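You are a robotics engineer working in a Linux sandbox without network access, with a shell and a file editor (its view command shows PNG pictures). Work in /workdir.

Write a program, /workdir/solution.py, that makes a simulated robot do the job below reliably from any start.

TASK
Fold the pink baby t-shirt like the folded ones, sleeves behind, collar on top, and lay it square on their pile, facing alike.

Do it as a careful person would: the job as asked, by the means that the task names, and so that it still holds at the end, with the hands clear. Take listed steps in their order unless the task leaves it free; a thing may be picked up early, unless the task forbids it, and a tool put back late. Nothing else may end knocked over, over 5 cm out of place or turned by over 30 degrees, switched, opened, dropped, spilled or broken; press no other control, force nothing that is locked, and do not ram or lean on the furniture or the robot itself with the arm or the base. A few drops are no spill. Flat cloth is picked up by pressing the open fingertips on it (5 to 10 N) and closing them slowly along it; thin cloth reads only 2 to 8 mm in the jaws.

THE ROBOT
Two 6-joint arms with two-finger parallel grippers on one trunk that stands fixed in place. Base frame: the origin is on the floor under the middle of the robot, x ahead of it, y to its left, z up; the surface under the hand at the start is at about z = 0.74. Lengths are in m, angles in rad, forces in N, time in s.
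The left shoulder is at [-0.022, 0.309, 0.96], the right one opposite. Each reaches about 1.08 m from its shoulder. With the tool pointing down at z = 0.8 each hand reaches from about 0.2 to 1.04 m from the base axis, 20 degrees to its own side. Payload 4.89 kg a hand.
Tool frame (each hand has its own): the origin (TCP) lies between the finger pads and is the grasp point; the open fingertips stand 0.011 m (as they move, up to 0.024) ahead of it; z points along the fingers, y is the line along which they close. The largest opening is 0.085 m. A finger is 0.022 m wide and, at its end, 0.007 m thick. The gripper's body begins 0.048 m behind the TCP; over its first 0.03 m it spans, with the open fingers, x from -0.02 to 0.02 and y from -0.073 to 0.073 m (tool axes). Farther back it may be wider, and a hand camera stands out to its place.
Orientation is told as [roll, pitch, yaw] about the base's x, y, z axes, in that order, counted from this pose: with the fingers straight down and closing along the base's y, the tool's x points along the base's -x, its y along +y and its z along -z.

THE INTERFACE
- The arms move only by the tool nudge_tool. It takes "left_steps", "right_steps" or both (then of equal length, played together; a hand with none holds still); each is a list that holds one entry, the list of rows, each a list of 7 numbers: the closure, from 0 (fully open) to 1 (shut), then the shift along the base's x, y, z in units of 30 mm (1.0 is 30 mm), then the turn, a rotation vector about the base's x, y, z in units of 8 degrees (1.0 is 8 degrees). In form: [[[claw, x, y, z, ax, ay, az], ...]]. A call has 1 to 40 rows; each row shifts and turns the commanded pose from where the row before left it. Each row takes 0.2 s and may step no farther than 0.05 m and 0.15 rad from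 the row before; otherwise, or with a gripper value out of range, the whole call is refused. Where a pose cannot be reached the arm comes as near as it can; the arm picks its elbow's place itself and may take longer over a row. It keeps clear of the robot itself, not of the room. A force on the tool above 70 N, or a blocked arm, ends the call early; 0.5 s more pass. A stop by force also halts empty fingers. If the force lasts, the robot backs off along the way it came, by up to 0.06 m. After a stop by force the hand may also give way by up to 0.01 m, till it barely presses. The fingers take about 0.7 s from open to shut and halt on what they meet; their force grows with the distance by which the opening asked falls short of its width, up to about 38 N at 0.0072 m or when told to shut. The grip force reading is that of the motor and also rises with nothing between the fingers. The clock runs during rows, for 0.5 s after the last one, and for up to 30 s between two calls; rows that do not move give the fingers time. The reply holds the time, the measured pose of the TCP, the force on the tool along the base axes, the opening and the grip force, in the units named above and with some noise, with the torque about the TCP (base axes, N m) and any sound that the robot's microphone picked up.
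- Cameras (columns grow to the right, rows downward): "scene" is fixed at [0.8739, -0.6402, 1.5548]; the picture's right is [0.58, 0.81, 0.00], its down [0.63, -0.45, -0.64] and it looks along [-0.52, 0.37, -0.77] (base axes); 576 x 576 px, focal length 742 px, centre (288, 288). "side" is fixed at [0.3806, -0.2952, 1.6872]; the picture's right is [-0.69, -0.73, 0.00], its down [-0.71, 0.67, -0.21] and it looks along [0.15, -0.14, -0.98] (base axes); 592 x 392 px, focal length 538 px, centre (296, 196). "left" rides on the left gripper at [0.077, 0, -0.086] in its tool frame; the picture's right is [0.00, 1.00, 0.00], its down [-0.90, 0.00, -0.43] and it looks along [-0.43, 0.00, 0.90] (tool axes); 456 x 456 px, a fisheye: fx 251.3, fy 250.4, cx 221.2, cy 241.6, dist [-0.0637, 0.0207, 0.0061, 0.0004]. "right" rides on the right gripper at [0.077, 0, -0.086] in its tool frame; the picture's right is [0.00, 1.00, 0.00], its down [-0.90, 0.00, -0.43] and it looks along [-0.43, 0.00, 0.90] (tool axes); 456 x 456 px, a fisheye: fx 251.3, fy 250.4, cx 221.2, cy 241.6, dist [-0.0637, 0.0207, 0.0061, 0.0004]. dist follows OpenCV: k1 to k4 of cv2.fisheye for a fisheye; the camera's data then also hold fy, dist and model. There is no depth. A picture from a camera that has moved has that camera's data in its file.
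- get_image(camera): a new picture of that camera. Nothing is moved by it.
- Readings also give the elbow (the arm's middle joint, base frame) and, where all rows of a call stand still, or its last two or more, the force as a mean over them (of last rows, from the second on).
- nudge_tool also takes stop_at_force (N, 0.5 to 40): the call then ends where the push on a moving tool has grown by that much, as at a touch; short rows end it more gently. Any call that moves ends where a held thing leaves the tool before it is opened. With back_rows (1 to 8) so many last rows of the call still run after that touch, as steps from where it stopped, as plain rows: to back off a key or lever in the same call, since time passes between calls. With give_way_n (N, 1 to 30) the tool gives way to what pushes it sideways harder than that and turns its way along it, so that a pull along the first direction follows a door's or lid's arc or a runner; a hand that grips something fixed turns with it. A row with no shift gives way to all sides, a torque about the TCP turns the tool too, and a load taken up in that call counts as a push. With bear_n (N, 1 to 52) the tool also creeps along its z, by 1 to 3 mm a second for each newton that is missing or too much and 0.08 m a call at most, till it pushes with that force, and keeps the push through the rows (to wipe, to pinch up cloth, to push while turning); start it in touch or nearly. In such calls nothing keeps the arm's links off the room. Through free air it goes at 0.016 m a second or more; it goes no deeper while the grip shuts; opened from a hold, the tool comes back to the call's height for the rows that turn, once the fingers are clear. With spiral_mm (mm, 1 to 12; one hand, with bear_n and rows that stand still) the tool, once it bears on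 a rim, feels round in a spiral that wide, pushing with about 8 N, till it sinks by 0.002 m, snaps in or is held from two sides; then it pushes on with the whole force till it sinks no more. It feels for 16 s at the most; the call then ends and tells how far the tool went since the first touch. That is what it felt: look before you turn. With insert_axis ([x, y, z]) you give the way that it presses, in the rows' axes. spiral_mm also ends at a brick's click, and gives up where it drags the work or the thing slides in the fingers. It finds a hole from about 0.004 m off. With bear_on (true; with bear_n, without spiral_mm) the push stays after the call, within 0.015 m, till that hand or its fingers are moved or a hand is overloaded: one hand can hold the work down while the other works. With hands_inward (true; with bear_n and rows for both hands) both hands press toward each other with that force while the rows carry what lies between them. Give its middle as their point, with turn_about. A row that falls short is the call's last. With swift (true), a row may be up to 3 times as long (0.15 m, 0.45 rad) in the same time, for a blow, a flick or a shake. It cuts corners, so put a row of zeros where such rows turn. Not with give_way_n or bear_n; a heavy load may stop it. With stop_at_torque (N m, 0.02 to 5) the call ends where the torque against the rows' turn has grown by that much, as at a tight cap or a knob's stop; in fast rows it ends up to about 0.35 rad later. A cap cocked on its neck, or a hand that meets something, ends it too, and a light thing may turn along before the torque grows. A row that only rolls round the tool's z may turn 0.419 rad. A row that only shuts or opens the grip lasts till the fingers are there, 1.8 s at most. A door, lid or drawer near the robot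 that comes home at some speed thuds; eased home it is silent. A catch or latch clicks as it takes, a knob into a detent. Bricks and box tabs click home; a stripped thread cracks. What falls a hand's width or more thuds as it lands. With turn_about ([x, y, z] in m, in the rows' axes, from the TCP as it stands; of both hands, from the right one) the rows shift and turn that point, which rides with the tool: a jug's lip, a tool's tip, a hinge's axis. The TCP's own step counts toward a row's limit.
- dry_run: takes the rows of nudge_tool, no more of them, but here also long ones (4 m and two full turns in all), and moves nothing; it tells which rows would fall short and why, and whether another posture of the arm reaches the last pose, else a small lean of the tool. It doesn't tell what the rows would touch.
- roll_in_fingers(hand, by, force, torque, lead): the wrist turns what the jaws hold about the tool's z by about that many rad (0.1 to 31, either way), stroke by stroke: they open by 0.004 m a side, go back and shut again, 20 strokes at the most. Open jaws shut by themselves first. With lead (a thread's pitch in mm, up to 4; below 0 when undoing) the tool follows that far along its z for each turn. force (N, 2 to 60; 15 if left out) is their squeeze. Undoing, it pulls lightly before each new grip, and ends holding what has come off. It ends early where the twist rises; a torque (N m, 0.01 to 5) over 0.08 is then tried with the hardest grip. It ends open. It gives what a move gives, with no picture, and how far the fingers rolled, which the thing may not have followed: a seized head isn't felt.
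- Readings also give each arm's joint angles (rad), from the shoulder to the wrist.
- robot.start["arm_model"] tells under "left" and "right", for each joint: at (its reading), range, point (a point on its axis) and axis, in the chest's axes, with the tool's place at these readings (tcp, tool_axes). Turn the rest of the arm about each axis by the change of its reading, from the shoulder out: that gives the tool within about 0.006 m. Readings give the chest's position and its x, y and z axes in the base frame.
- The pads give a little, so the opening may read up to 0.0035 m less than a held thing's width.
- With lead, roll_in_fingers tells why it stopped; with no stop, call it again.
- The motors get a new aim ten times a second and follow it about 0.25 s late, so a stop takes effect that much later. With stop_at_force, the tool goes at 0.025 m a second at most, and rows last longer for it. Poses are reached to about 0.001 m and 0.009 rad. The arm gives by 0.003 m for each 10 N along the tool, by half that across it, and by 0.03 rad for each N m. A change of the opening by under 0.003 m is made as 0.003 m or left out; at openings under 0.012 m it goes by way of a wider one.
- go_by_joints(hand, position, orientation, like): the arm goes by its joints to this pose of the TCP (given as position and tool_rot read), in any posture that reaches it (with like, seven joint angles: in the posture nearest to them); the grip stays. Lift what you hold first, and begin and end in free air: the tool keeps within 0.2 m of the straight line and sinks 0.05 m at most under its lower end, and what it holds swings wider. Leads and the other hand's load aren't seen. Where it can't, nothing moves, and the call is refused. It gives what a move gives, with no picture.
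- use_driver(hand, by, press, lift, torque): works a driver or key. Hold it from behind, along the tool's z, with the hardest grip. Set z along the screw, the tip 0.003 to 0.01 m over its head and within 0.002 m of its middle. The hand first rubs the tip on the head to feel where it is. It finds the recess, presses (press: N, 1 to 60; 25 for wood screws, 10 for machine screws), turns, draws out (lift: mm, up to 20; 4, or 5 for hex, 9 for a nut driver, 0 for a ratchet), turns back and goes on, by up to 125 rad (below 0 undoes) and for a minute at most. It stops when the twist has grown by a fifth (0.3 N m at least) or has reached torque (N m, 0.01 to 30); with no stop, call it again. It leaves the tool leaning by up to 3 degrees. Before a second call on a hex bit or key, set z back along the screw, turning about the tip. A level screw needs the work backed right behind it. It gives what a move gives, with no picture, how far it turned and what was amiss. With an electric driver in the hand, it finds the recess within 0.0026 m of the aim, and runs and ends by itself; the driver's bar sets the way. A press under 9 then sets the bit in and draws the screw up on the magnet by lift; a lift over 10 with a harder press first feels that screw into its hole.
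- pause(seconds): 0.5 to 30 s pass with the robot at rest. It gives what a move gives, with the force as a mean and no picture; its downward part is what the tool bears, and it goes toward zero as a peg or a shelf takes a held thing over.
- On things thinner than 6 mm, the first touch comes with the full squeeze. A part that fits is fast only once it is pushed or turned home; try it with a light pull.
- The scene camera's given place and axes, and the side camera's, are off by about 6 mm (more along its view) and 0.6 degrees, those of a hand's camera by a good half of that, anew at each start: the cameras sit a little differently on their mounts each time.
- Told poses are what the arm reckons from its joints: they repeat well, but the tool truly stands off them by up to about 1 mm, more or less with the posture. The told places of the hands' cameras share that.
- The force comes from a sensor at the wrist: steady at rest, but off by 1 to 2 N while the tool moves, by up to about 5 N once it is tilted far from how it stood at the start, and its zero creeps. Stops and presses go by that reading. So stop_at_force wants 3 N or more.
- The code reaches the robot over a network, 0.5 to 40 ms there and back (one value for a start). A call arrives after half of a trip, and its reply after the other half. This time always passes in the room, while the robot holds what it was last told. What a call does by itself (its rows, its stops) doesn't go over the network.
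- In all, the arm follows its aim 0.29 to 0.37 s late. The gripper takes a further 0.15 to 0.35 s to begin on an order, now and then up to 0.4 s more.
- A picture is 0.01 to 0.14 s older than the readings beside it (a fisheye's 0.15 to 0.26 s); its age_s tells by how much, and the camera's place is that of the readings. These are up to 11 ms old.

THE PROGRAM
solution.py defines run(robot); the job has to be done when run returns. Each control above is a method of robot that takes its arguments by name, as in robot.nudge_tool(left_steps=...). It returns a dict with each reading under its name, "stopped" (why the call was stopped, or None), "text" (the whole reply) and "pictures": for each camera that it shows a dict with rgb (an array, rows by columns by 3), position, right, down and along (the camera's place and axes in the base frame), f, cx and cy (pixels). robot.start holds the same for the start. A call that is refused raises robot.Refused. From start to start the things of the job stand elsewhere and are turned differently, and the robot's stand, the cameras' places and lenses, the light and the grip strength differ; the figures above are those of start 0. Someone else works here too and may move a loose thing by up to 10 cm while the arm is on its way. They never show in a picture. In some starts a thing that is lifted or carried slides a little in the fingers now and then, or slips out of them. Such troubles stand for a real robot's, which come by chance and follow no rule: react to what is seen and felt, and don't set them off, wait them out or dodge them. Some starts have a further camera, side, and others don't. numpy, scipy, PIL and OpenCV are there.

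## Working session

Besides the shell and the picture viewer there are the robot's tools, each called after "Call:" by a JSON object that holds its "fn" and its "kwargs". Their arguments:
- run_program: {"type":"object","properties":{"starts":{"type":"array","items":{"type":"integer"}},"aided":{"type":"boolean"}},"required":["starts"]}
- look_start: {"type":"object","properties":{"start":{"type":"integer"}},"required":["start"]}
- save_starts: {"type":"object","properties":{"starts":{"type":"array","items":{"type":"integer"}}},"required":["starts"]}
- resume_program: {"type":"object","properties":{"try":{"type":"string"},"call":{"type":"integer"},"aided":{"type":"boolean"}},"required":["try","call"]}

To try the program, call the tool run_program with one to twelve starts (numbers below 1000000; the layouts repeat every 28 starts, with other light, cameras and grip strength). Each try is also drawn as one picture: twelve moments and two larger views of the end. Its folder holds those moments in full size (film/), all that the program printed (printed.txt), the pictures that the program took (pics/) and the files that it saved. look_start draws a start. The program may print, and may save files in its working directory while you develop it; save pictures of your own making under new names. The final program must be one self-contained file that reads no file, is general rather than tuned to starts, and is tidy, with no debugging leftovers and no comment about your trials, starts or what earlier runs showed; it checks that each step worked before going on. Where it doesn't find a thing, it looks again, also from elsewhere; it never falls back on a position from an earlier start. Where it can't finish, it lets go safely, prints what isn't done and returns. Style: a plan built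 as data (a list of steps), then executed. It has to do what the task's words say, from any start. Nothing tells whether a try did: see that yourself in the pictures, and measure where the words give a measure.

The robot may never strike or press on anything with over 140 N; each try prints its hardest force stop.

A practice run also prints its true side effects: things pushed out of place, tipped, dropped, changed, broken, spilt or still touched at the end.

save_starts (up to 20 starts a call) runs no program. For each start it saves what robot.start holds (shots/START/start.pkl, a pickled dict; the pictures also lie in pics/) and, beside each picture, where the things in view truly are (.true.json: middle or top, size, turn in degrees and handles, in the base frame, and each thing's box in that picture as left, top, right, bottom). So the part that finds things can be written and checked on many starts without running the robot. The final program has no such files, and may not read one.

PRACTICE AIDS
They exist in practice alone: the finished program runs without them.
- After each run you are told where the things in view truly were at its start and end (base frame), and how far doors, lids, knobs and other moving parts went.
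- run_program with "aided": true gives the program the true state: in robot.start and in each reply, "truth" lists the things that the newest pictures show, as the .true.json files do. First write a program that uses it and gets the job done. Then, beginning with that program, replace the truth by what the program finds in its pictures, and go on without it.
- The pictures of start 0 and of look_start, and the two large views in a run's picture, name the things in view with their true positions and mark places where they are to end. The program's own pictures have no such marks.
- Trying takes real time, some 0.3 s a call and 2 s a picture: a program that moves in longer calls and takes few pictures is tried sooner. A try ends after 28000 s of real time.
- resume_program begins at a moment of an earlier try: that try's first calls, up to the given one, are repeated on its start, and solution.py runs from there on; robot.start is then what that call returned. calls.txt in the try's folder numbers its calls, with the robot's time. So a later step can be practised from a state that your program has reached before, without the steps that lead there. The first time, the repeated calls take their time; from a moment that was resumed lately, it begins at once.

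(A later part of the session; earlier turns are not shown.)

Call:
{"fn": "run_program", "kwargs": {"starts": [0,1,4,6,7,10,11,12,14,18,21,22]}}

```text
start 0: the program ran to its end; ended at 9 s after 8 calls; force stops 0; side effects: none; picture: runs/012_start0/film.png
truly, at the start (base frame, m): pink baby t-shirt middle [0.663, -0.352, 0.76], its own corners (two of the hem, then the upper outer ends) [[0.597, -0.389, 0.741], [0.647, -0.428, 0.744], [0.704, -0.456, 0.741], [0.597, -0.271, 0.743]], the middle of its top edge [0.692, -0.365, 0.741], 28% lying open; folded baby t-shirt middle [0.608, -0.139, 0.79], turned -92.0 degrees; folded baby t-shirt middle [0.609, -0.148, 0.77], turned -91.0 degrees; folded baby t-shirt middle [0.615, -0.144, 0.75], turned -94.0 degrees
truly, at the end (base frame, m): pink baby t-shirt middle [0.663, -0.352, 0.76], its own corners (two of the hem, then the upper outer ends) [[0.597, -0.389, 0.741], [0.647, -0.428, 0.744], [0.704, -0.456, 0.741], [0.597, -0.271, 0.743]], the middle of its top edge [0.692, -0.365, 0.741], 28% lying open; folded baby t-shirt middle [0.608, -0.139, 0.79], turned -92.0 degrees; folded baby t-shirt middle [0.609, -0.148, 0.77], turned -91.0 degrees; folded baby t-shirt middle [0.615, -0.144, 0.75], turned -94.0 degrees; white shipping carton back top flap middle [0.705, 0.45, 0.75], turned to 0.0 degrees (shut 90.0, open 0.0); red tape gun middle [0.639, 0.214, 0.769], turned 10.0 degrees
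truly, parts that move: white shipping carton back wall turns from 90 (shut) to 0 (open) degrees: 178 at the start, 178 to 178 on the way, 178 at the end; white shipping carton right wall turns from 90 (shut) to 0 (open) degrees: 2 at the start, 2 to 2 on the way, 2 at the end; white shipping carton back top flap turns from 90 (shut) to 0 (open) degrees: 0 at the start, 0 to 0 on the way, 0 at the end; white shipping carton back bottom flap turns from 90 (shut) to 0 (open) degrees: 0 at the start, 0 to 0 on the way, 0 at the end; white shipping carton right bottom flap turns from 90 (shut) to 0 (open) degrees: -0 at the start, -0 to -0 on the way, -0 at the end; white shipping carton left wall turns from 90 (shut) to 0 (open) degrees: 2 at the start, 2 to 2 on the way, 2 at the end
   call 6 rows t=1.9 wall=2 | l [0.705, -0.07, 1.07, -0.801, -0.003, 0.0] Fz=0.0 o=0.0851 | r [0.419, -0.42, 1.05, 0.001, 0.002, -0.005] Fz=-0.1 o=0.0851 
   call 4 rows t=3.5 wall=4 | l [0.634, -0.169, 0.96, -0.796, 0.004, 0.001] Fz=0.2 o=0.0851 | r [0.42, -0.421, 1.049, 0.002, -0.007, 0.004] Fz=-0.6 o=0.0851 
   call 14 rows t=7.1 wall=8 | l [0.42, 0.421, 1.049, -0.0, 0.004, 0.0] Fz=-0.2 o=0.0851 | r [0.681, -0.349, 1.071, 0.11, 0.0, -0.002] Fz=-1.0 o=0.0851 
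   call 4 rows t=8.6 wall=11 | l [0.42, 0.42, 1.051, -0.002, -0.002, -0.004] Fz=0.2 o=0.0851 | r [0.681, -0.349, 0.921, 0.11, 0.0, 0.0] Fz=0.4 o=0.0851

start 1: the program ran to its end; ended at 8 s after 8 calls; force stops 0; side effects: none; picture: runs/012_start1/film.png
truly, at the start (base frame, m): pink baby t-shirt middle [0.79, -0.241, 0.76], its own corners (two of the hem, then the upper outer ends) [[0.745, -0.302, 0.741], [0.807, -0.317, 0.744], [0.871, -0.318, 0.741], [0.697, -0.194, 0.743]], the middle of its top edge [0.822, -0.241, 0.741], 28% lying open; folded baby t-shirt middle [0.751, 0.026, 0.79], turned -123.0 degrees; folded baby t-shirt middle [0.747, 0.017, 0.77], turned -122.0 degrees; folded baby t-shirt middle [0.755, 0.021, 0.75], turned -124.0 degrees
truly, at the end (base frame, m): pink baby t-shirt middle [0.79, -0.241, 0.76], its own corners (two of the hem, then the upper outer ends) [[0.745, -0.302, 0.741], [0.807, -0.317, 0.744], [0.871, -0.318, 0.741], [0.697, -0.194, 0.743]], the middle of its top edge [0.822, -0.241, 0.741], 28% lying open; folded baby t-shirt middle [0.751, 0.026, 0.79], turned -123.0 degrees; folded baby t-shirt middle [0.747, 0.017, 0.77], turned -122.0 degrees; folded baby t-shirt middle [0.755, 0.021, 0.75], turned -124.0 degrees; white shipping carton right bottom flap middle [0.638, 0.52, 0.744], turned to -0.0 degrees (shut 90.0, open 0.0); white shipping carton back bottom flap middle [0.634, 0.55, 0.75], turned to 0.0 degrees (shut 90.0, open 0.0)
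truly, parts that move: white shipping carton right bottom flap turns from 90 (shut) to 0 (open) degrees: -0 at the start, -0 to -0 on the way, -0 at the end; white shipping carton back bottom flap turns from 90 (shut) to 0 (open) degrees: 0 at the start, 0 to 0 on the way, 0 at the end
   call 6 rows t=2.0 wall=2 | l [0.808, 0.108, 1.071, -0.546, -0.004, -0.003] Fz=-0.9 o=0.0851 | r [0.419, -0.42, 1.051, 0.002, 0.003, -0.002] Fz=0.2 o=0.0851 
   call 4 rows t=3.4 wall=4 | l [0.781, -0.014, 0.959, -0.543, 0.004, 0.006] Fz=-1.0 o=0.0851 | r [0.42, -0.42, 1.05, 0.002, 0.002, -0.003] Fz=0.1 o=0.0851 
   call 12 rows t=6.6 wall=8 | l [0.419, 0.42, 1.05, 0.002, 0.002, -0.004] Fz=-0.7 o=0.0851 | r [0.807, -0.243, 1.07, 0.227, -0.005, 0.004] Fz=0.0 o=0.0851 
   call 4 rows t=8.0 wall=11 | l [0.42, 0.42, 1.05, 0.0, 0.0, -0.002] Fz=-0.4 o=0.0851 | r [0.806, -0.243, 0.921, 0.234, -0.0, 0.002] Fz=0.7 o=0.0851

start 4: the program ran to its end; ended at 9 s after 8 calls; force stops 0; side effects: none; picture: runs/012_start4/film.png
truly, at the start (base frame, m): pink baby t-shirt middle [0.628, -0.402, 0.76], its own corners (two of the hem, then the upper outer ends) [[0.576, -0.457, 0.741], [0.636, -0.479, 0.744], [0.698, -0.489, 0.741], [0.541, -0.344, 0.743]], the middle of its top edge [0.66, -0.406, 0.741], 28% lying open; folded baby t-shirt middle [0.741, -0.119, 0.79], turned -94.0 degrees; folded baby t-shirt middle [0.743, -0.129, 0.77], turned -93.0 degrees; folded baby t-shirt middle [0.748, -0.125, 0.75], turned -95.0 degrees
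truly, at the end (base frame, m): pink baby t-shirt middle [0.628, -0.402, 0.76], its own corners (two of the hem, then the upper outer ends) [[0.576, -0.457, 0.741], [0.636, -0.479, 0.744], [0.698, -0.489, 0.741], [0.541, -0.344, 0.743]], the middle of its top edge [0.66, -0.406, 0.741], 28% lying open; folded baby t-shirt middle [0.741, -0.119, 0.79], turned -94.0 degrees; folded baby t-shirt middle [0.743, -0.129, 0.77], turned -93.0 degrees; folded baby t-shirt middle [0.748, -0.125, 0.75], turned -95.0 degrees; white shipping carton back wall middle [0.62, 0.45, 0.75], turned to 178.0 degrees (shut 90.0, open 0.0); white shipping carton right wall middle [0.62, 0.42, 0.744], turned to 2.0 degrees (shut 90.0, open 0.0); white shipping carton back top flap middle [0.705, 0.45, 0.75], turned to 0.0 degrees (shut 90.0, open 0.0); white shipping carton right top flap middle [0.702, 0.42, 0.744], turned to -0.0 degrees (shut 90.0, open 0.0); red tape gun middle [0.639, 0.214, 0.769], turned 10.0 degrees
truly, parts that move: white shipping carton back bottom flap turns from 90 (shut) to 0 (open) degrees: 0 at the start, 0 to 0 on the way, 0 at the end; white shipping carton right bottom flap turns from 90 (shut) to 0 (open) degrees: -0 at the start, -0 to -0 on the way, -0 at the end; white shipping carton back wall turns from 90 (shut) to 0 (open) degrees: 178 at the start, 178 to 178 on the way, 178 at the end; white shipping carton right wall turns from 90 (shut) to 0 (open) degrees: 2 at the start, 2 to 2 on the way, 2 at the end; white shipping carton back top flap turns from 90 (shut) to 0 (open) degrees: 0 at the start, 0 to 0 on the way, 0 at the end; white shipping carton right top flap turns from 90 (shut) to 0 (open) degrees: -0 at the start, -0 to -0 on the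 way, -0 at the end
   call 7 rows t=2.4 wall=2 | l [0.76, 0.016, 1.07, -0.67, -0.001, -0.002] Fz=0.1 o=0.0851 | r [0.419, -0.42, 1.05, 0.002, 0.001, -0.004] Fz=-0.1 o=0.0851 
   call 4 rows t=3.8 wall=5 | l [0.731, -0.115, 0.96, -0.677, 0.0, 0.004] Fz=0.1 o=0.0851 | r [0.42, -0.42, 1.05, -0.005, 0.0, 0.007] Fz=0.2 o=0.0851 
   call 14 rows t=7.4 wall=8 | l [0.421, 0.42, 1.05, -0.0, 0.004, -0.004] Fz=0.3 o=0.0851 | r [0.658, -0.398, 1.07, 0.038, 0.0, 0.0] Fz=-0.2 o=0.0851 
   call 4 rows t=8.9 wall=11 | l [0.42, 0.42, 1.05, -0.0, -0.006, 0.002] Fz=0.5 o=0.0851 | r [0.658, -0.398, 0.92, 0.037, -0.0, 0.002] Fz=0.2 o=0.0851

start 6: the program ran to its end; ended at 9 s after 8 calls; force stops 0; side effects: none; picture: runs/012_start6/film.png
truly, at the start (base frame, m): pink baby t-shirt middle [0.664, -0.265, 0.76], its own corners (two of the hem, then the upper outer ends) [[0.606, -0.314, 0.741], [0.663, -0.343, 0.744], [0.724, -0.359, 0.741], [0.584, -0.198, 0.743]], the middle of its top edge [0.695, -0.273, 0.741], 28% lying open; folded baby t-shirt middle [0.528, 0.073, 0.79], turned -81.0 degrees; folded baby t-shirt middle [0.533, 0.071, 0.77], turned -80.0 degrees; folded baby t-shirt middle [0.537, 0.078, 0.75], turned -83.0 degrees
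truly, at the end (base frame, m): pink baby t-shirt middle [0.664, -0.265, 0.76], its own corners (two of the hem, then the upper outer ends) [[0.606, -0.314, 0.741], [0.663, -0.343, 0.744], [0.724, -0.359, 0.741], [0.584, -0.198, 0.743]], the middle of its top edge [0.695, -0.273, 0.741], 28% lying open; red tape gun middle [0.589, 0.364, 0.769], turned 10.0 degrees; white shipping carton right bottom flap middle [0.488, 0.57, 0.744], turned to -0.0 degrees (shut 90.0, open 0.0); white shipping carton back bottom flap middle [0.484, 0.6, 0.75], turned to 0.0 degrees (shut 90.0, open 0.0); white shipping carton right wall middle [0.57, 0.57, 0.744], turned to 2.0 degrees (shut 90.0, open 0.0); folded baby t-shirt middle [0.528, 0.073, 0.79], turned -81.0 degrees; white shipping carton back wall middle [0.57, 0.6, 0.75], turned to 178.0 degrees (shut 90.0, open 0.0); folded baby t-shirt middle [0.533, 0.071, 0.77], turned -80.0 degrees; folded baby t-shirt middle [0.537, 0.078, 0.75], turned -83.0 degrees; white shipping carton right top flap middle [0.652, 0.57, 0.744], turned to -0.0 degrees (shut 90.0, open 0.0); white shipping carton back top flap middle [0.655, 0.6, 0.75], turned to 0.0 degrees (shut 90.0, open 0.0)
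truly, parts that move: white shipping carton right bottom flap turns from 90 (shut) to 0 (open) degrees: -0 at the start, -0 to -0 on the way, -0 at the end; white shipping carton back bottom flap turns from 90 (shut) to 0 (open) degrees: 0 at the start, 0 to 0 on the way, 0 at the end; white shipping carton right wall turns from 90 (shut) to 0 (open) degrees: 2 at the start, 2 to 2 on the way, 2 at the end; white shipping carton back wall turns from 90 (shut) to 0 (open) degrees: 178 at the start, 178 to 178 on the way, 178 at the end; white shipping carton right top flap turns from 90 (shut) to 0 (open) degrees: -0 at the start, -0 to -0 on the way, -0 at the end; white shipping carton back top flap turns from 90 (shut) to 0 (open) degrees: 0 at the start, 0 to 0 on the way, 0 at the end
   call 5 rows t=1.7 wall=1 | l [0.644, 0.148, 1.07, -0.625, 0.001, -0.004] Fz=-0.1 o=0.0851 | r [0.42, -0.42, 1.05, -0.002, 0.002, -0.002] Fz=-0.4 o=0.0851 
   call 4 rows t=3.1 wall=3 | l [0.576, 0.05, 0.961, -0.621, -0.002, 0.005] Fz=-0.2 o=0.0851 | r [0.42, -0.42, 1.05, -0.002, 0.0, 0.0] Fz=-0.1 o=0.0851 
   call 9 rows t=6.4 wall=6 | l [0.42, 0.42, 1.049, 0.002, 0.004, -0.006] Fz=-0.5 o=0.0851 | r [0.69, -0.259, 1.071, 0.251, -0.004, 0.006] Fz=-0.1 o=0.0851 
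   call 4 rows t=8.7 wall=10 | l [0.419, 0.421, 1.05, 0.002, -0.0, 0.007] Fz=-0.6 o=0.0851 | r [0.692, -0.259, 0.919, 0.251, 0.0, -0.002] Fz=-0.1 o=0.0851

start 7: the program ran to its end; ended at 9 s after 8 calls; force stops 0; side effects: none; picture: runs/012_start7/film.png
truly, at the start (base frame, m): pink baby t-shirt middle [0.805, -0.015, 0.76], its own corners (two of the hem, then the upper outer ends) [[0.73, -0.02, 0.741], [0.758, -0.077, 0.744], [0.797, -0.127, 0.741], [0.782, 0.086, 0.743]], the middle of its top edge [0.826, -0.04, 0.741], 27% lying open
truly, at the end (base frame, m): pink baby t-shirt middle [0.805, -0.015, 0.76], its own corners (two of the hem, then the upper outer ends) [[0.73, -0.02, 0.741], [0.758, -0.077, 0.744], [0.797, -0.127, 0.741], [0.782, 0.086, 0.743]], the middle of its top edge [0.826, -0.04, 0.741], 27% lying open; folded baby t-shirt middle [0.914, 0.274, 0.79], turned -135.0 degrees; folded baby t-shirt middle [0.911, 0.266, 0.77], turned -134.0 degrees; folded baby t-shirt middle [0.917, 0.267, 0.75], turned -136.0 degrees
   call 9 rows t=2.6 wall=2 | l [0.876, 0.39, 1.07, -0.185, -0.001, -0.004] Fz=-0.3 o=0.0853 | r [0.42, -0.42, 1.05, 0.0, 0.004, 0.0] Fz=0.0 o=0.0853 
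   call 4 rows t=4.2 wall=5 | l [0.902, 0.264, 0.96, -0.184, -0.001, 0.005] Fz=0.0 o=0.0853 | r [0.42, -0.421, 1.051, 0.0, -0.004, -0.002] Fz=1.1 o=0.0853 
   call 11 rows t=7.2 wall=8 | l [0.421, 0.42, 1.049, -0.002, 0.009, -0.001] Fz=-0.1 o=0.0853 | r [0.772, -0.031, 1.07, 0.499, -0.001, -0.003] Fz=0.4 o=0.0853 
   call 4 rows t=8.6 wall=11 | l [0.42, 0.42, 1.051, 0.007, -0.007, -0.002] Fz=-0.5 o=0.0853 | r [0.824, -0.004, 0.921, 0.497, 0.001, 0.006] Fz=0.8 o=0.0853

start 10: the program ran to its end; ended at 10 s after 8 calls; force stops 0; side effects: none; picture: runs/012_start10/film.png
truly, at the start (base frame, m): pink baby t-shirt middle [0.658, -0.231, 0.76], its own corners (two of the hem, then the upper outer ends) [[0.603, -0.283, 0.741], [0.662, -0.308, 0.744], [0.724, -0.321, 0.741], [0.574, -0.169, 0.743]], the middle of its top edge [0.69, -0.237, 0.741], 27% lying open; folded baby t-shirt middle [0.724, 0.047, 0.79], turned -52.0 degrees; folded baby t-shirt middle [0.729, 0.04, 0.77], turned -51.0 degrees; folded baby t-shirt middle [0.729, 0.048, 0.75], turned -53.0 degrees; red tape gun middle [0.689, 0.314, 0.769], turned 10.0 degrees
truly, at the end (base frame, m): pink baby t-shirt middle [0.658, -0.231, 0.76], its own corners (two of the hem, then the upper outer ends) [[0.603, -0.283, 0.741], [0.662, -0.308, 0.744], [0.724, -0.321, 0.741], [0.574, -0.169, 0.743]], the middle of its top edge [0.69, -0.237, 0.741], 27% lying open; folded baby t-shirt middle [0.724, 0.047, 0.79], turned -52.0 degrees; folded baby t-shirt middle [0.729, 0.04, 0.77], turned -51.0 degrees; folded baby t-shirt middle [0.729, 0.048, 0.75], turned -53.0 degrees; white shipping carton right bottom flap middle [0.588, 0.52, 0.744], turned to -0.0 degrees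 (shut 90.0, open 0.0); white shipping carton back bottom flap middle [0.584, 0.55, 0.75], turned to 0.0 degrees (shut 90.0, open 0.0); white shipping carton right wall middle [0.67, 0.52, 0.744], turned to 2.0 degrees (shut 90.0, open 0.0); white shipping carton back wall middle [0.67, 0.55, 0.75], turned to 178.0 degrees (shut 90.0, open 0.0); red tape gun middle [0.689, 0.314, 0.769], turned 10.0 degrees
truly, parts that move: white shipping carton right bottom flap turns from 90 (shut) to 0 (open) degrees: -0 at the start, -0 to -0 on the way, -0 at the end; white shipping carton back bottom flap turns from 90 (shut) to 0 (open) degrees: 0 at the start, 0 to 0 on the way, 0 at the end; white shipping carton right wall turns from 90 (shut) to 0 (open) degrees: 2 at the start, 2 to 2 on the way, 2 at the end; white shipping carton back wall turns from 90 (shut) to 0 (open) degrees: 178 at the start, 178 to 178 on the way, 178 at the end
   call 6 rows t=2.0 wall=2 | l [0.816, 0.132, 1.069, -0.511, -0.007, -0.002] Fz=0.6 o=0.0851 | r [0.42, -0.42, 1.05, -0.0, 0.005, -0.002] Fz=0.5 o=0.0851 
   call 4 rows t=3.5 wall=4 | l [0.767, 0.023, 0.961, -0.508, 0.007, 0.002] Fz=0.1 o=0.0851 | r [0.42, -0.42, 1.051, -0.0, -0.007, 0.005] Fz=0.1 o=0.0851 
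   call 12 rows t=7.5 wall=8 | l [0.42, 0.42, 1.05, -0.005, 0.002, -0.002] Fz=0.1 o=0.0851 | r [0.688, -0.222, 1.07, 0.302, 0.004, -0.001] Fz=0.3 o=0.0851 
   call 4 rows t=9.9 wall=12 | l [0.419, 0.419, 1.049, 0.005, -0.005, 0.002] Fz=0.1 o=0.0851 | r [0.688, -0.222, 0.92, 0.311, 0.001, -0.002] Fz=0.7 o=0.0851

start 11: the program ran to its end; ended at 9 s after 8 calls; force stops 0; side effects: none; picture: runs/012_start11/film.png
truly, at the start (base frame, m): pink baby t-shirt middle [0.758, -0.114, 0.76], its own corners (two of the hem, then the upper outer ends) [[0.688, -0.143, 0.741], [0.733, -0.188, 0.744], [0.787, -0.222, 0.741], [0.702, -0.026, 0.743]], the middle of its top edge [0.785, -0.131, 0.741], 28% lying open; folded baby t-shirt middle [0.854, 0.266, 0.79], turned -66.0 degrees; folded baby t-shirt middle [0.858, 0.263, 0.77], turned -65.0 degrees; folded baby t-shirt middle [0.861, 0.272, 0.75], turned -68.0 degrees
truly, at the end (base frame, m): pink baby t-shirt middle [0.758, -0.114, 0.76], its own corners (two of the hem, then the upper outer ends) [[0.688, -0.143, 0.741], [0.733, -0.188, 0.744], [0.787, -0.222, 0.741], [0.702, -0.026, 0.743]], the middle of its top edge [0.785, -0.131, 0.741], 28% lying open; folded baby t-shirt middle [0.854, 0.266, 0.79], turned -66.0 degrees; folded baby t-shirt middle [0.858, 0.263, 0.77], turned -65.0 degrees; folded baby t-shirt middle [0.861, 0.272, 0.75], turned -68.0 degrees
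   call 7 rows t=2.3 wall=2 | l [0.872, 0.37, 1.07, -0.21, -0.0, -0.002] Fz=-0.4 o=0.0852 | r [0.42, -0.42, 1.05, 0.0, 0.0, 0.002] Fz=-0.2 o=0.0852 
   call 4 rows t=3.9 wall=4 | l [0.894, 0.241, 0.96, -0.208, -0.002, 0.0] Fz=-0.1 o=0.0852 | r [0.42, -0.42, 1.05, 0.0, 0.0, 0.0] Fz=-0.1 o=0.0852 
   call 11 rows t=7.7 wall=7 | l [0.42, 0.421, 1.051, -0.002, 0.004, 0.002] Fz=-0.6 o=0.0852 | r [0.775, -0.098, 1.07, 0.419, -0.001, -0.004] Fz=-0.6 o=0.0852 
   call 4 rows t=9.2 wall=10 | l [0.421, 0.42, 1.05, -0.002, -0.005, 0.0] Fz=-0.3 o=0.0852 | r [0.775, -0.098, 0.92, 0.428, 0.003, 0.003] Fz=0.1 o=0.0852

start 12: the program ran to its end; ended at 9 s after 8 calls; force stops 0; side effects: none; picture: runs/012_start12/film.png
truly, at the start (base frame, m): pink baby t-shirt middle [0.585, -0.295, 0.76], its own corners (two of the hem, then the upper outer ends) [[0.515, -0.324, 0.741], [0.56, -0.368, 0.744], [0.613, -0.403, 0.741], [0.53, -0.207, 0.743]], the middle of its top edge [0.612, -0.312, 0.741], 28% lying open; folded baby t-shirt middle [0.617, -0.096, 0.79], turned -123.0 degrees; folded baby t-shirt middle [0.613, -0.104, 0.77], turned -122.0 degrees; folded baby t-shirt middle [0.621, -0.1, 0.75], turned -125.0 degrees
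truly, at the end (base frame, m): pink baby t-shirt middle [0.585, -0.295, 0.76], its own corners (two of the hem, then the upper outer ends) [[0.515, -0.324, 0.741], [0.56, -0.368, 0.744], [0.613, -0.403, 0.741], [0.53, -0.207, 0.743]], the middle of its top edge [0.612, -0.312, 0.741], 28% lying open; folded baby t-shirt middle [0.617, -0.096, 0.79], turned -123.0 degrees; folded baby t-shirt middle [0.613, -0.104, 0.77], turned -122.0 degrees; folded baby t-shirt middle [0.621, -0.1, 0.75], turned -125.0 degrees; white shipping carton back bottom flap middle [0.535, 0.5, 0.75], turned to 0.0 degrees (shut 90.0, open 0.0); white shipping carton right bottom flap middle [0.538, 0.47, 0.744], turned to -0.0 degrees (shut 90.0, open 0.0); white shipping carton right wall middle [0.62, 0.47, 0.744], turned to 2.0 degrees (shut 90.0, open 0.0); white shipping carton back wall middle [0.62, 0.5, 0.75], turned to 178.0 degrees (shut 90.0, open 0.0); red tape gun middle [0.639, 0.264, 0.769], turned 10.0 degrees; white shipping carton back top flap middle [0.705, 0.5, 0.75], turned to 0.0 degrees (shut 90.0, open 0.0)
truly, parts that move: white shipping carton right wall turns from 90 (shut) to 0 (open) degrees: 2 at the start, 2 to 2 on the way, 2 at the end; white shipping carton back wall turns from 90 (shut) to 0 (open) degrees: 178 at the start, 178 to 178 on the way, 178 at the end; white shipping carton back top flap turns from 90 (shut) to 0 (open) degrees: 0 at the start, 0 to 0 on the way, 0 at the end; white shipping carton back bottom flap turns from 90 (shut) to 0 (open) degrees: 0 at the start, 0 to 0 on the way, 0 at the end; white shipping carton right bottom flap turns from 90 (shut) to 0 (open) degrees: -0 at the start, -0 to -0 on the way, -0 at the end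; white shipping carton front bottom flap turns from 90 (shut) to 0 (open) degrees: 0 at the start, 0 to 0 on the way, 0 at the end; white shipping carton left bottom flap turns from 90 (shut) to 0 (open) degrees: 0 at the start, 0 to 0 on the way, 0 at the end
   call 6 rows t=2.0 wall=2 | l [0.724, -0.037, 1.07, -0.756, -0.002, -0.002] Fz=0.5 o=0.0851 | r [0.419, -0.42, 1.05, 0.0, 0.0, -0.003] Fz=-0.6 o=0.0851 
   call 4 rows t=3.5 wall=4 | l [0.642, -0.125, 0.958, -0.752, -0.001, 0.001] Fz=0.3 o=0.0851 | r [0.42, -0.42, 1.05, -0.0, 0.0, 0.0] Fz=-0.8 o=0.0851 
   call 13 rows t=7.7 wall=7 | l [0.421, 0.42, 1.051, 0.005, 0.003, 0.002] Fz=0.2 o=0.0851 | r [0.617, -0.294, 1.071, 0.225, -0.002, -0.0] Fz=-0.1 o=0.0851 
   call 4 rows t=9.3 wall=10 | l [0.42, 0.419, 1.051, -0.004, 0.004, 0.002] Fz=0.7 o=0.0851 | r [0.616, -0.294, 0.92, 0.216, 0.002, 0.002] Fz=0.4 o=0.0851

start 14: the program ran to its end; ended at 10 s after 8 calls; force stops 0; side effects: none; picture: runs/012_start14/film.png
truly, at the start (base frame, m): pink baby t-shirt middle [0.721, -0.369, 0.76], its own corners (two of the hem, then the upper outer ends) [[0.659, -0.413, 0.741], [0.713, -0.446, 0.744], [0.773, -0.468, 0.741], [0.647, -0.295, 0.743]], the middle of its top edge [0.752, -0.379, 0.741], 28% lying open; folded baby t-shirt middle [0.648, -0.103, 0.79], turned -118.0 degrees; folded baby t-shirt middle [0.645, -0.114, 0.77], turned -117.0 degrees; folded baby t-shirt middle [0.653, -0.11, 0.75], turned -120.0 degrees
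truly, at the end (base frame, m): pink baby t-shirt middle [0.721, -0.369, 0.76], its own corners (two of the hem, then the upper outer ends) [[0.659, -0.413, 0.741], [0.713, -0.446, 0.744], [0.773, -0.468, 0.741], [0.647, -0.295, 0.743]], the middle of its top edge [0.752, -0.379, 0.741], 28% lying open; folded baby t-shirt middle [0.648, -0.103, 0.79], turned -118.0 degrees; folded baby t-shirt middle [0.645, -0.114, 0.77], turned -117.0 degrees; folded baby t-shirt middle [0.653, -0.11, 0.75], turned -120.0 degrees; white shipping carton back bottom flap middle [0.584, 0.4, 0.75], turned to 0.0 degrees (shut 90.0, open 0.0); white shipping carton right bottom flap middle [0.588, 0.37, 0.744], turned to -0.0 degrees (shut 90.0, open 0.0); white shipping carton back wall middle [0.67, 0.4, 0.75], turned to 178.0 degrees (shut 90.0, open 0.0); white shipping carton right wall middle [0.67, 0.37, 0.744], turned to 2.0 degrees (shut 90.0, open 0.0)
truly, parts that move: white shipping carton back bottom flap turns from 90 (shut) to 0 (open) degrees: 0 at the start, 0 to 0 on the way, 0 at the end; white shipping carton right bottom flap turns from 90 (shut) to 0 (open) degrees: -0 at the start, -0 to -0 on the way, -0 at the end; white shipping carton back wall turns from 90 (shut) to 0 (open) degrees: 178 at the start, 178 to 178 on the way, 178 at the end; white shipping carton right wall turns from 90 (shut) to 0 (open) degrees: 2 at the start, 2 to 2 on the way, 2 at the end; white shipping carton left wall turns from 90 (shut) to 0 (open) degrees: 2 at the start, 2 to 2 on the way, 2 at the end
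   call 6 rows t=2.0 wall=1 | l [0.742, -0.023, 1.071, -0.729, 0.0, 0.0] Fz=0.5 o=0.0851 | r [0.42, -0.42, 1.05, 0.004, -0.002, -0.002] Fz=-0.2 o=0.0851 
   call 4 rows t=3.5 wall=4 | l [0.678, -0.126, 0.959, -0.717, 0.001, 0.002] Fz=0.0 o=0.0851 | r [0.42, -0.42, 1.05, -0.005, -0.002, 0.0] Fz=-0.3 o=0.0851 
   call 13 rows t=7.7 wall=7 | l [0.42, 0.419, 1.05, -0.003, 0.002, -0.002] Fz=-0.5 o=0.0851 | r [0.738, -0.365, 1.07, 0.078, 0.005, -0.002] Fz=0.1 o=0.0851 
   call 4 rows t=10.1 wall=10 | l [0.42, 0.42, 1.051, -0.003, 0.002, -0.002] Fz=-0.4 o=0.0851 | r [0.739, -0.364, 0.921, 0.088, 0.0, -0.001] Fz=0.0 o=0.0851

start 18: the program ran to its end; ended at 8 s after 8 calls; force stops 0; side effects: none; picture: runs/012_start18/film.png
truly, at the start (base frame, m): pink baby t-shirt middle [0.747, -0.421, 0.76], its own corners (two of the hem, then the upper outer ends) [[0.687, -0.468, 0.741], [0.743, -0.499, 0.744], [0.804, -0.517, 0.741], [0.67, -0.351, 0.743]], the middle of its top edge [0.778, -0.43, 0.741], 28% lying open; folded baby t-shirt middle [0.804, -0.017, 0.79], turned -75.0 degrees; folded baby t-shirt middle [0.808, -0.019, 0.77], turned -74.0 degrees; folded baby t-shirt middle [0.812, -0.011, 0.75], turned -77.0 degrees; red tape gun middle [0.739, 0.214, 0.769], turned 10.0 degrees
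truly, at the end (base frame, m): pink baby t-shirt middle [0.747, -0.421, 0.76], its own corners (two of the hem, then the upper outer ends) [[0.687, -0.468, 0.741], [0.743, -0.499, 0.744], [0.804, -0.517, 0.741], [0.67, -0.351, 0.743]], the middle of its top edge [0.778, -0.43, 0.741], 28% lying open; white shipping carton back bottom flap middle [0.634, 0.45, 0.75], turned to 0.0 degrees (shut 90.0, open 0.0); white shipping carton right bottom flap middle [0.638, 0.42, 0.744], turned to -0.0 degrees (shut 90.0, open 0.0); folded baby t-shirt middle [0.804, -0.017, 0.79], turned -75.0 degrees; folded baby t-shirt middle [0.808, -0.019, 0.77], turned -74.0 degrees; white shipping carton back wall middle [0.72, 0.45, 0.75], turned to 178.0 degrees (shut 90.0, open 0.0); white shipping carton right wall middle [0.72, 0.42, 0.744], turned to 2.0 degrees (shut 90.0, open 0.0)
truly, parts that move: white shipping carton back bottom flap turns from 90 (shut) to 0 (open) degrees: 0 at the start, 0 to 0 on the way, 0 at the end; white shipping carton right bottom flap turns from 90 (shut) to 0 (open) degrees: -0 at the start, -0 to -0 on the way, -0 at the end; white shipping carton back wall turns from 90 (shut) to 0 (open) degrees: 178 at the start, 178 to 178 on the way, 178 at the end; white shipping carton right wall turns from 90 (shut) to 0 (open) degrees: 2 at the start, 2 to 2 on the way, 2 at the end
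   call 6 rows t=2.1 wall=2 | l [0.817, 0.121, 1.07, -0.527, 0.0, -0.004] Fz=0.2 o=0.0853 | r [0.419, -0.42, 1.049, 0.002, 0.002, 0.0] Fz=0.2 o=0.0853 
   call 4 rows t=3.5 wall=4 | l [0.8, -0.007, 0.961, -0.523, 0.001, 0.005] Fz=0.6 o=0.0853 | r [0.42, -0.42, 1.05, 0.002, 0.002, 0.0] Fz=-0.6 o=0.0853 
   call 13 rows t=7.0 wall=8 | l [0.42, 0.42, 1.05, 0.002, -0.002, -0.0] Fz=0.1 o=0.0853 | r [0.773, -0.421, 1.07, -0.009, -0.009, -0.002] Fz=-0.2 o=0.0853 
   call 4 rows t=8.5 wall=11 | l [0.42, 0.421, 1.05, 0.004, 0.0, 0.0] Fz=0.3 o=0.0853 | r [0.774, -0.42, 0.921, 0.002, 0.0, -0.002] Fz=0.9 o=0.0853

start 21: the program ran to its end; ended at 10 s after 8 calls; force stops 0; side effects: none; picture: runs/012_start21/film.png
truly, at the start (base frame, m): pink baby t-shirt middle [0.763, -0.355, 0.76], its own corners (two of the hem, then the upper outer ends) [[0.716, -0.414, 0.741], [0.777, -0.431, 0.744], [0.841, -0.435, 0.741], [0.672, -0.305, 0.743]], the middle of its top edge [0.795, -0.356, 0.741], 28% lying open; folded baby t-shirt middle [0.76, -0.039, 0.79], turned -85.0 degrees; folded baby t-shirt middle [0.764, -0.043, 0.77], turned -84.0 degrees
truly, at the end (base frame, m): pink baby t-shirt middle [0.763, -0.355, 0.76], its own corners (two of the hem, then the upper outer ends) [[0.716, -0.414, 0.741], [0.777, -0.431, 0.744], [0.841, -0.435, 0.741], [0.672, -0.305, 0.743]], the middle of its top edge [0.795, -0.356, 0.741], 28% lying open; folded baby t-shirt middle [0.76, -0.039, 0.79], turned -85.0 degrees; folded baby t-shirt middle [0.764, -0.043, 0.77], turned -84.0 degrees; folded baby t-shirt middle [0.769, -0.038, 0.75], turned -86.0 degrees; white shipping carton right wall middle [0.67, 0.47, 0.744], turned to 2.0 degrees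 (shut 90.0, open 0.0); white shipping carton back wall middle [0.67, 0.5, 0.75], turned to 178.0 degrees (shut 90.0, open 0.0); red tape gun middle [0.689, 0.264, 0.769], turned 10.0 degrees
truly, parts that move: white shipping carton back bottom flap turns from 90 (shut) to 0 (open) degrees: 0 at the start, 0 to 0 on the way, 0 at the end; white shipping carton right bottom flap turns from 90 (shut) to 0 (open) degrees: -0 at the start, -0 to -0 on the way, -0 at the end; white shipping carton right wall turns from 90 (shut) to 0 (open) degrees: 2 at the start, 2 to 2 on the way, 2 at the end; white shipping carton back wall turns from 90 (shut) to 0 (open) degrees: 178 at the start, 178 to 178 on the way, 178 at the end
   call 8 rows t=2.5 wall=2 | l [0.796, 0.07, 1.07, -0.588, 0.001, -0.003] Fz=-0.4 o=0.0852 | r [0.42, -0.421, 1.05, 0.005, -0.002, -0.002] Fz=-0.3 o=0.0852 
   call 4 rows t=4.0 wall=4 | l [0.77, -0.058, 0.959, -0.594, -0.0, 0.005] Fz=-0.4 o=0.0852 | r [0.42, -0.42, 1.05, -0.005, -0.002, -0.002] Fz=-0.3 o=0.0852 
   call 13 rows t=8.3 wall=8 | l [0.42, 0.42, 1.051, -0.005, 0.0, 0.002] Fz=-0.3 o=0.0852 | r [0.771, -0.359, 1.072, 0.084, 0.009, 0.001] Fz=-0.6 o=0.0852 
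   call 4 rows t=9.8 wall=10 | l [0.42, 0.42, 1.05, 0.003, 0.0, -0.007] Fz=0.3 o=0.0852 | r [0.771, -0.359, 0.92, 0.084, -0.002, 0.002] Fz=-0.2 o=0.0852

start 22: the program ran to its end; ended at 11 s after 8 calls; force stops 0; side effects: none; picture: runs/012_start22/film.png
truly, at the start (base frame, m): pink baby t-shirt middle [0.775, -0.029, 0.76], its own corners (two of the hem, then the upper outer ends) [[0.73, -0.089, 0.741], [0.792, -0.104, 0.744], [0.855, -0.106, 0.741], [0.682, 0.019, 0.743]], the middle of its top edge [0.807, -0.028, 0.741], 28% lying open; folded baby t-shirt middle [0.872, 0.314, 0.79], turned -125.0 degrees
truly, at the end (base frame, m): pink baby t-shirt middle [0.775, -0.029, 0.76], its own corners (two of the hem, then the upper outer ends) [[0.73, -0.089, 0.741], [0.792, -0.104, 0.744], [0.855, -0.106, 0.741], [0.682, 0.019, 0.743]], the middle of its top edge [0.807, -0.028, 0.741], 28% lying open; folded baby t-shirt middle [0.872, 0.314, 0.79], turned -125.0 degrees; folded baby t-shirt middle [0.868, 0.307, 0.77], turned -124.0 degrees; folded baby t-shirt middle [0.876, 0.31, 0.75], turned -126.0 degrees
   call 9 rows t=2.6 wall=2 | l [0.871, 0.426, 1.07, -0.138, -0.004, -0.0] Fz=0.0 o=0.0852 | r [0.42, -0.42, 1.05, 0.0, 0.004, 0.002] Fz=0.0 o=0.0852 
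   call 4 rows t=4.1 wall=4 | l [0.913, 0.3, 0.96, -0.146, 0.002, 0.003] Fz=-0.1 o=0.0852 | r [0.42, -0.42, 1.051, 0.0, 0.0, 0.0] Fz=0.1 o=0.0852 
   call 12 rows t=8.2 wall=7 | l [0.42, 0.419, 1.05, 0.004, -0.002, -0.0] Fz=-0.5 o=0.0852 | r [0.772, -0.023, 1.069, 0.508, -0.001, -0.002] Fz=0.0 o=0.0852 
   call 4 rows t=10.6 wall=10 | l [0.42, 0.42, 1.05, 0.004, 0.0, 0.0] Fz=-0.6 o=0.0852 | r [0.789, -0.011, 0.921, 0.508, -0.001, -0.002] Fz=0.5 o=0.0852
```

```bash
cd /workdir; ls -l --time-style=full-iso runs/*/printed.txt | tail -12 | cut -c30-
```

```text
 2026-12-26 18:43:42.608626433 +0000 runs/012_start0/printed.txt
 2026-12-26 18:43:42.181494020 +0000 runs/012_start1/printed.txt
 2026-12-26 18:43:43.876626487 +0000 runs/012_start10/printed.txt
 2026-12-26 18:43:58.869249366 +0000 runs/012_start11/printed.txt
 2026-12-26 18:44:01.572627233 +0000 runs/012_start12/printed.txt
 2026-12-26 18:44:01.099649672 +0000 runs/012_start14/printed.txt
 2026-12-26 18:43:43.006129060 +0000 runs/012_start18/printed.txt
 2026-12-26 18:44:01.770170041 +0000 runs/012_start21/printed.txt
 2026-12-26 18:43:59.066233507 +0000 runs/012_start22/printed.txt
 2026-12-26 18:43:42.849177308 +0000 runs/012_start4/printed.txt
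 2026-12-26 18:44:00.548627190 +0000 runs/012_start6/printed.txt
 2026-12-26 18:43:43.105411091 +0000 runs/012_start7/printed.txt
```

```bash
cd /workdir && ls && ls src runs && wc -l src/* && cat src/a_head.py src/b_arm.py
```

```text
base.py
common.py
lib0.py
pics
runs
shots
solution.py
src
start0
stats.py
tmp
view.py
runs:
003_start7
004_start9
005_start9
006_start9
007_start9
008_start9
009_start9
010_start9
011_start9
012_start0
012_start1
012_start10
012_start11
012_start12
012_start14
012_start18
012_start21
012_start22
012_start4
012_start6
012_start7

src:
a_head.py
b_arm.py
c_move.py
d_see.py
debug.py
   40 src/a_head.py
   87 src/b_arm.py
   80 src/c_move.py
   77 src/d_see.py
   12 src/debug.py
  296 total
"""Fold the pink baby t-shirt and lay it on the pile of folded ones.

Every fold is made by gravity: both hands pinch the cloth on the line of the
fold, lift it till it hangs, and lay it down so that the flap ends underneath.
Before and after each step the shirt is seen from above with a hand camera.
"""
from collections import namedtuple

import cv2
import numpy as np
from scipy import ndimage
from scipy.spatial.transform import Rotation

HANDS = ("left", "right")
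SIDE = {"left": 1.0, "right": -1.0}
TABLE_Z = 0.74


class Trouble(Exception):
    """A step did not go as it should."""


def unit(angle):
    return np.stack([np.cos(angle), np.sin(angle)], -1)


def left_of(v):
    return np.stack([-v[..., 1], v[..., 0]], -1)


def heading(v):
    return np.arctan2(v[..., 1], v[..., 0])


def wrap(angle):
    return (angle + np.pi) % (2 * np.pi) - np.pi


def norm(v):
    return np.linalg.norm(v, axis=-1)


# ---------------------------------------------------------------- arm model
# A pose is [x, y, z, yaw, lean x, lean y]: the place of the shut fingertips,
# the turn about the vertical, and the angle by which the fingers point aside.

TIP = 0.024                       # shut fingertips ahead of the TCP
TIP_TO_WRIST = 0.266
UPPER_ARM, FOREARM, WRIST_LINK = 0.425, 0.392, 0.100
SHOULDER_OFFSET, WRIST_OFFSET = 0.138, 0.134
STRETCH = UPPER_ARM + FOREARM - 0.008
MOST_ROLL = 2.9
BASE = {h: np.array([0.06, 0.42 * SIDE[h], 0.96]) for h in HANDS}
PARK = {h: np.array([0.42, 0.42 * SIDE[h], 1.05, 0.0, 0.0, 0.0]) for h in HANDS}
UP = np.array([0.0, 0.0, 1.0])
FINGERS_DOWN = np.diag([-1.0, 1.0, -1.0])

# Balls that cover a hand: x, y, z from the fingertips in tool axes, radius.
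HAND_BALLS = np.array([
    [0, 0, -0.030, 0.020], [0, 0.045, -0.080, 0.025], [0, -0.045, -0.080, 0.025],
    [0.077, 0, -0.110, 0.028], [-0.045, 0, -0.160, 0.028], [0, 0, -0.120, 0.042],
    [0, 0, -0.170, 0.042], [0, 0, -0.220, 0.042], [0, 0, -0.266, 0.045], [0, 0, -0.300, 0.042]])


def pose_of(xy, z, yaw, lean=(0.0, 0.0)):
    return np.array([xy[0], xy[1], z, yaw, lean[0], lean[1]])


def turn_of(pose):
    """The turn of each pose away from 'fingers straight down'."""
    flat = np.reshape(pose, (-1, 6))
    lean = np.stack([flat[:, 5], -flat[:, 4], 0 * flat[:, 4]], -1)
    return Rotation.from_rotvec(lean) * Rotation.from_rotvec(flat[:, 3:4] * UP)


def axes_of(pose):
    return (turn_of(pose).as_matrix() @ FINGERS_DOWN).reshape(pose.shape[:-1] + (3, 3))


Posture = namedtuple("Posture", "axes wrist link inward ahead forearm_end spare roll")


def posture(hand, pose):
    """Where the wrist's joints stand, how much reach is to spare, and the last joint's angle."""
    axes = axes_of(pose)
    wrist = pose[..., :3] - TIP_TO_WRIST * axes[..., 2]
    out = (wrist - BASE[hand])[..., :2]
    swing = heading(out) + SIDE[hand] * np.arcsin(np.minimum(WRIST_OFFSET / norm(out), 1.0))
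    ahead = np.stack([np.cos(swing), np.sin(swing), 0 * swing], -1)
    aside = np.cross(UP, ahead)
    link = np.cross(axes[..., 2], aside)
    link /= norm(link)[..., None]
    inward = -SIDE[hand] * aside
    forearm_end = wrist - WRIST_LINK * link - WRIST_OFFSET * inward
    span = norm(forearm_end - BASE[hand])
    roll = np.arctan2(-(link * axes[..., 1]).sum(-1), -(link * axes[..., 0]).sum(-1))
    roll = pose[..., 3] - swing + wrap(roll - pose[..., 3] + swing)
    return Posture(axes, wrist, link, inward, ahead, forearm_end,
                   np.minimum(STRETCH - span, span - 0.25), roll)


def arm_balls(hand, pose):
    """Centres and radii of balls that cover the arm, those of the hand first."""
    p = posture(hand, pose)
    out = p.forearm_end - BASE[hand]
    span = np.clip(norm(out), 0.1, UPPER_ARM + FOREARM)
    rise = np.arctan2(out[..., 2], (out * p.ahead).sum(-1)) + np.arccos(
        np.clip((UPPER_ARM ** 2 + span ** 2 - FOREARM ** 2) / (2 * UPPER_ARM * span), -1, 1))
    elbow = BASE[hand] + UPPER_ARM * (np.cos(rise)[..., None] * p.ahead + np.sin(rise)[..., None] * UP)
    knuckle = p.wrist - WRIST_LINK * p.link
    shift = SHOULDER_OFFSET * p.inward
    bars = [(p.wrist, knuckle - 0.04 * p.link, 4, 0.045),
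            (knuckle, p.forearm_end - 0.04 * p.inward, 4, 0.045),
            (p.forearm_end, elbow, 8, 0.047),
            (elbow + 1.2 * shift, BASE[hand] + shift, 6, 0.062)]
    centres = [pose[..., :3] + p.axes @ ball[:3] for ball in HAND_BALLS]
    radii = list(HAND_BALLS[:, 3])
    for a, b, count, radius in bars:
        centres += [a + (b - a) * k for k in np.linspace(0, 1, count)]
        radii += [radius] * count
    return np.stack(centres, -2), np.array(radii)


def arm_gap(left, right):
    """The least distance between the two arms."""
    (a, ra), (b, rb) = arm_balls("left", left), arm_balls("right", right)
    return (norm(a[..., :, None, :] - b[..., None, :, :]) - ra[:, None] - rb).min((-1, -2))
```

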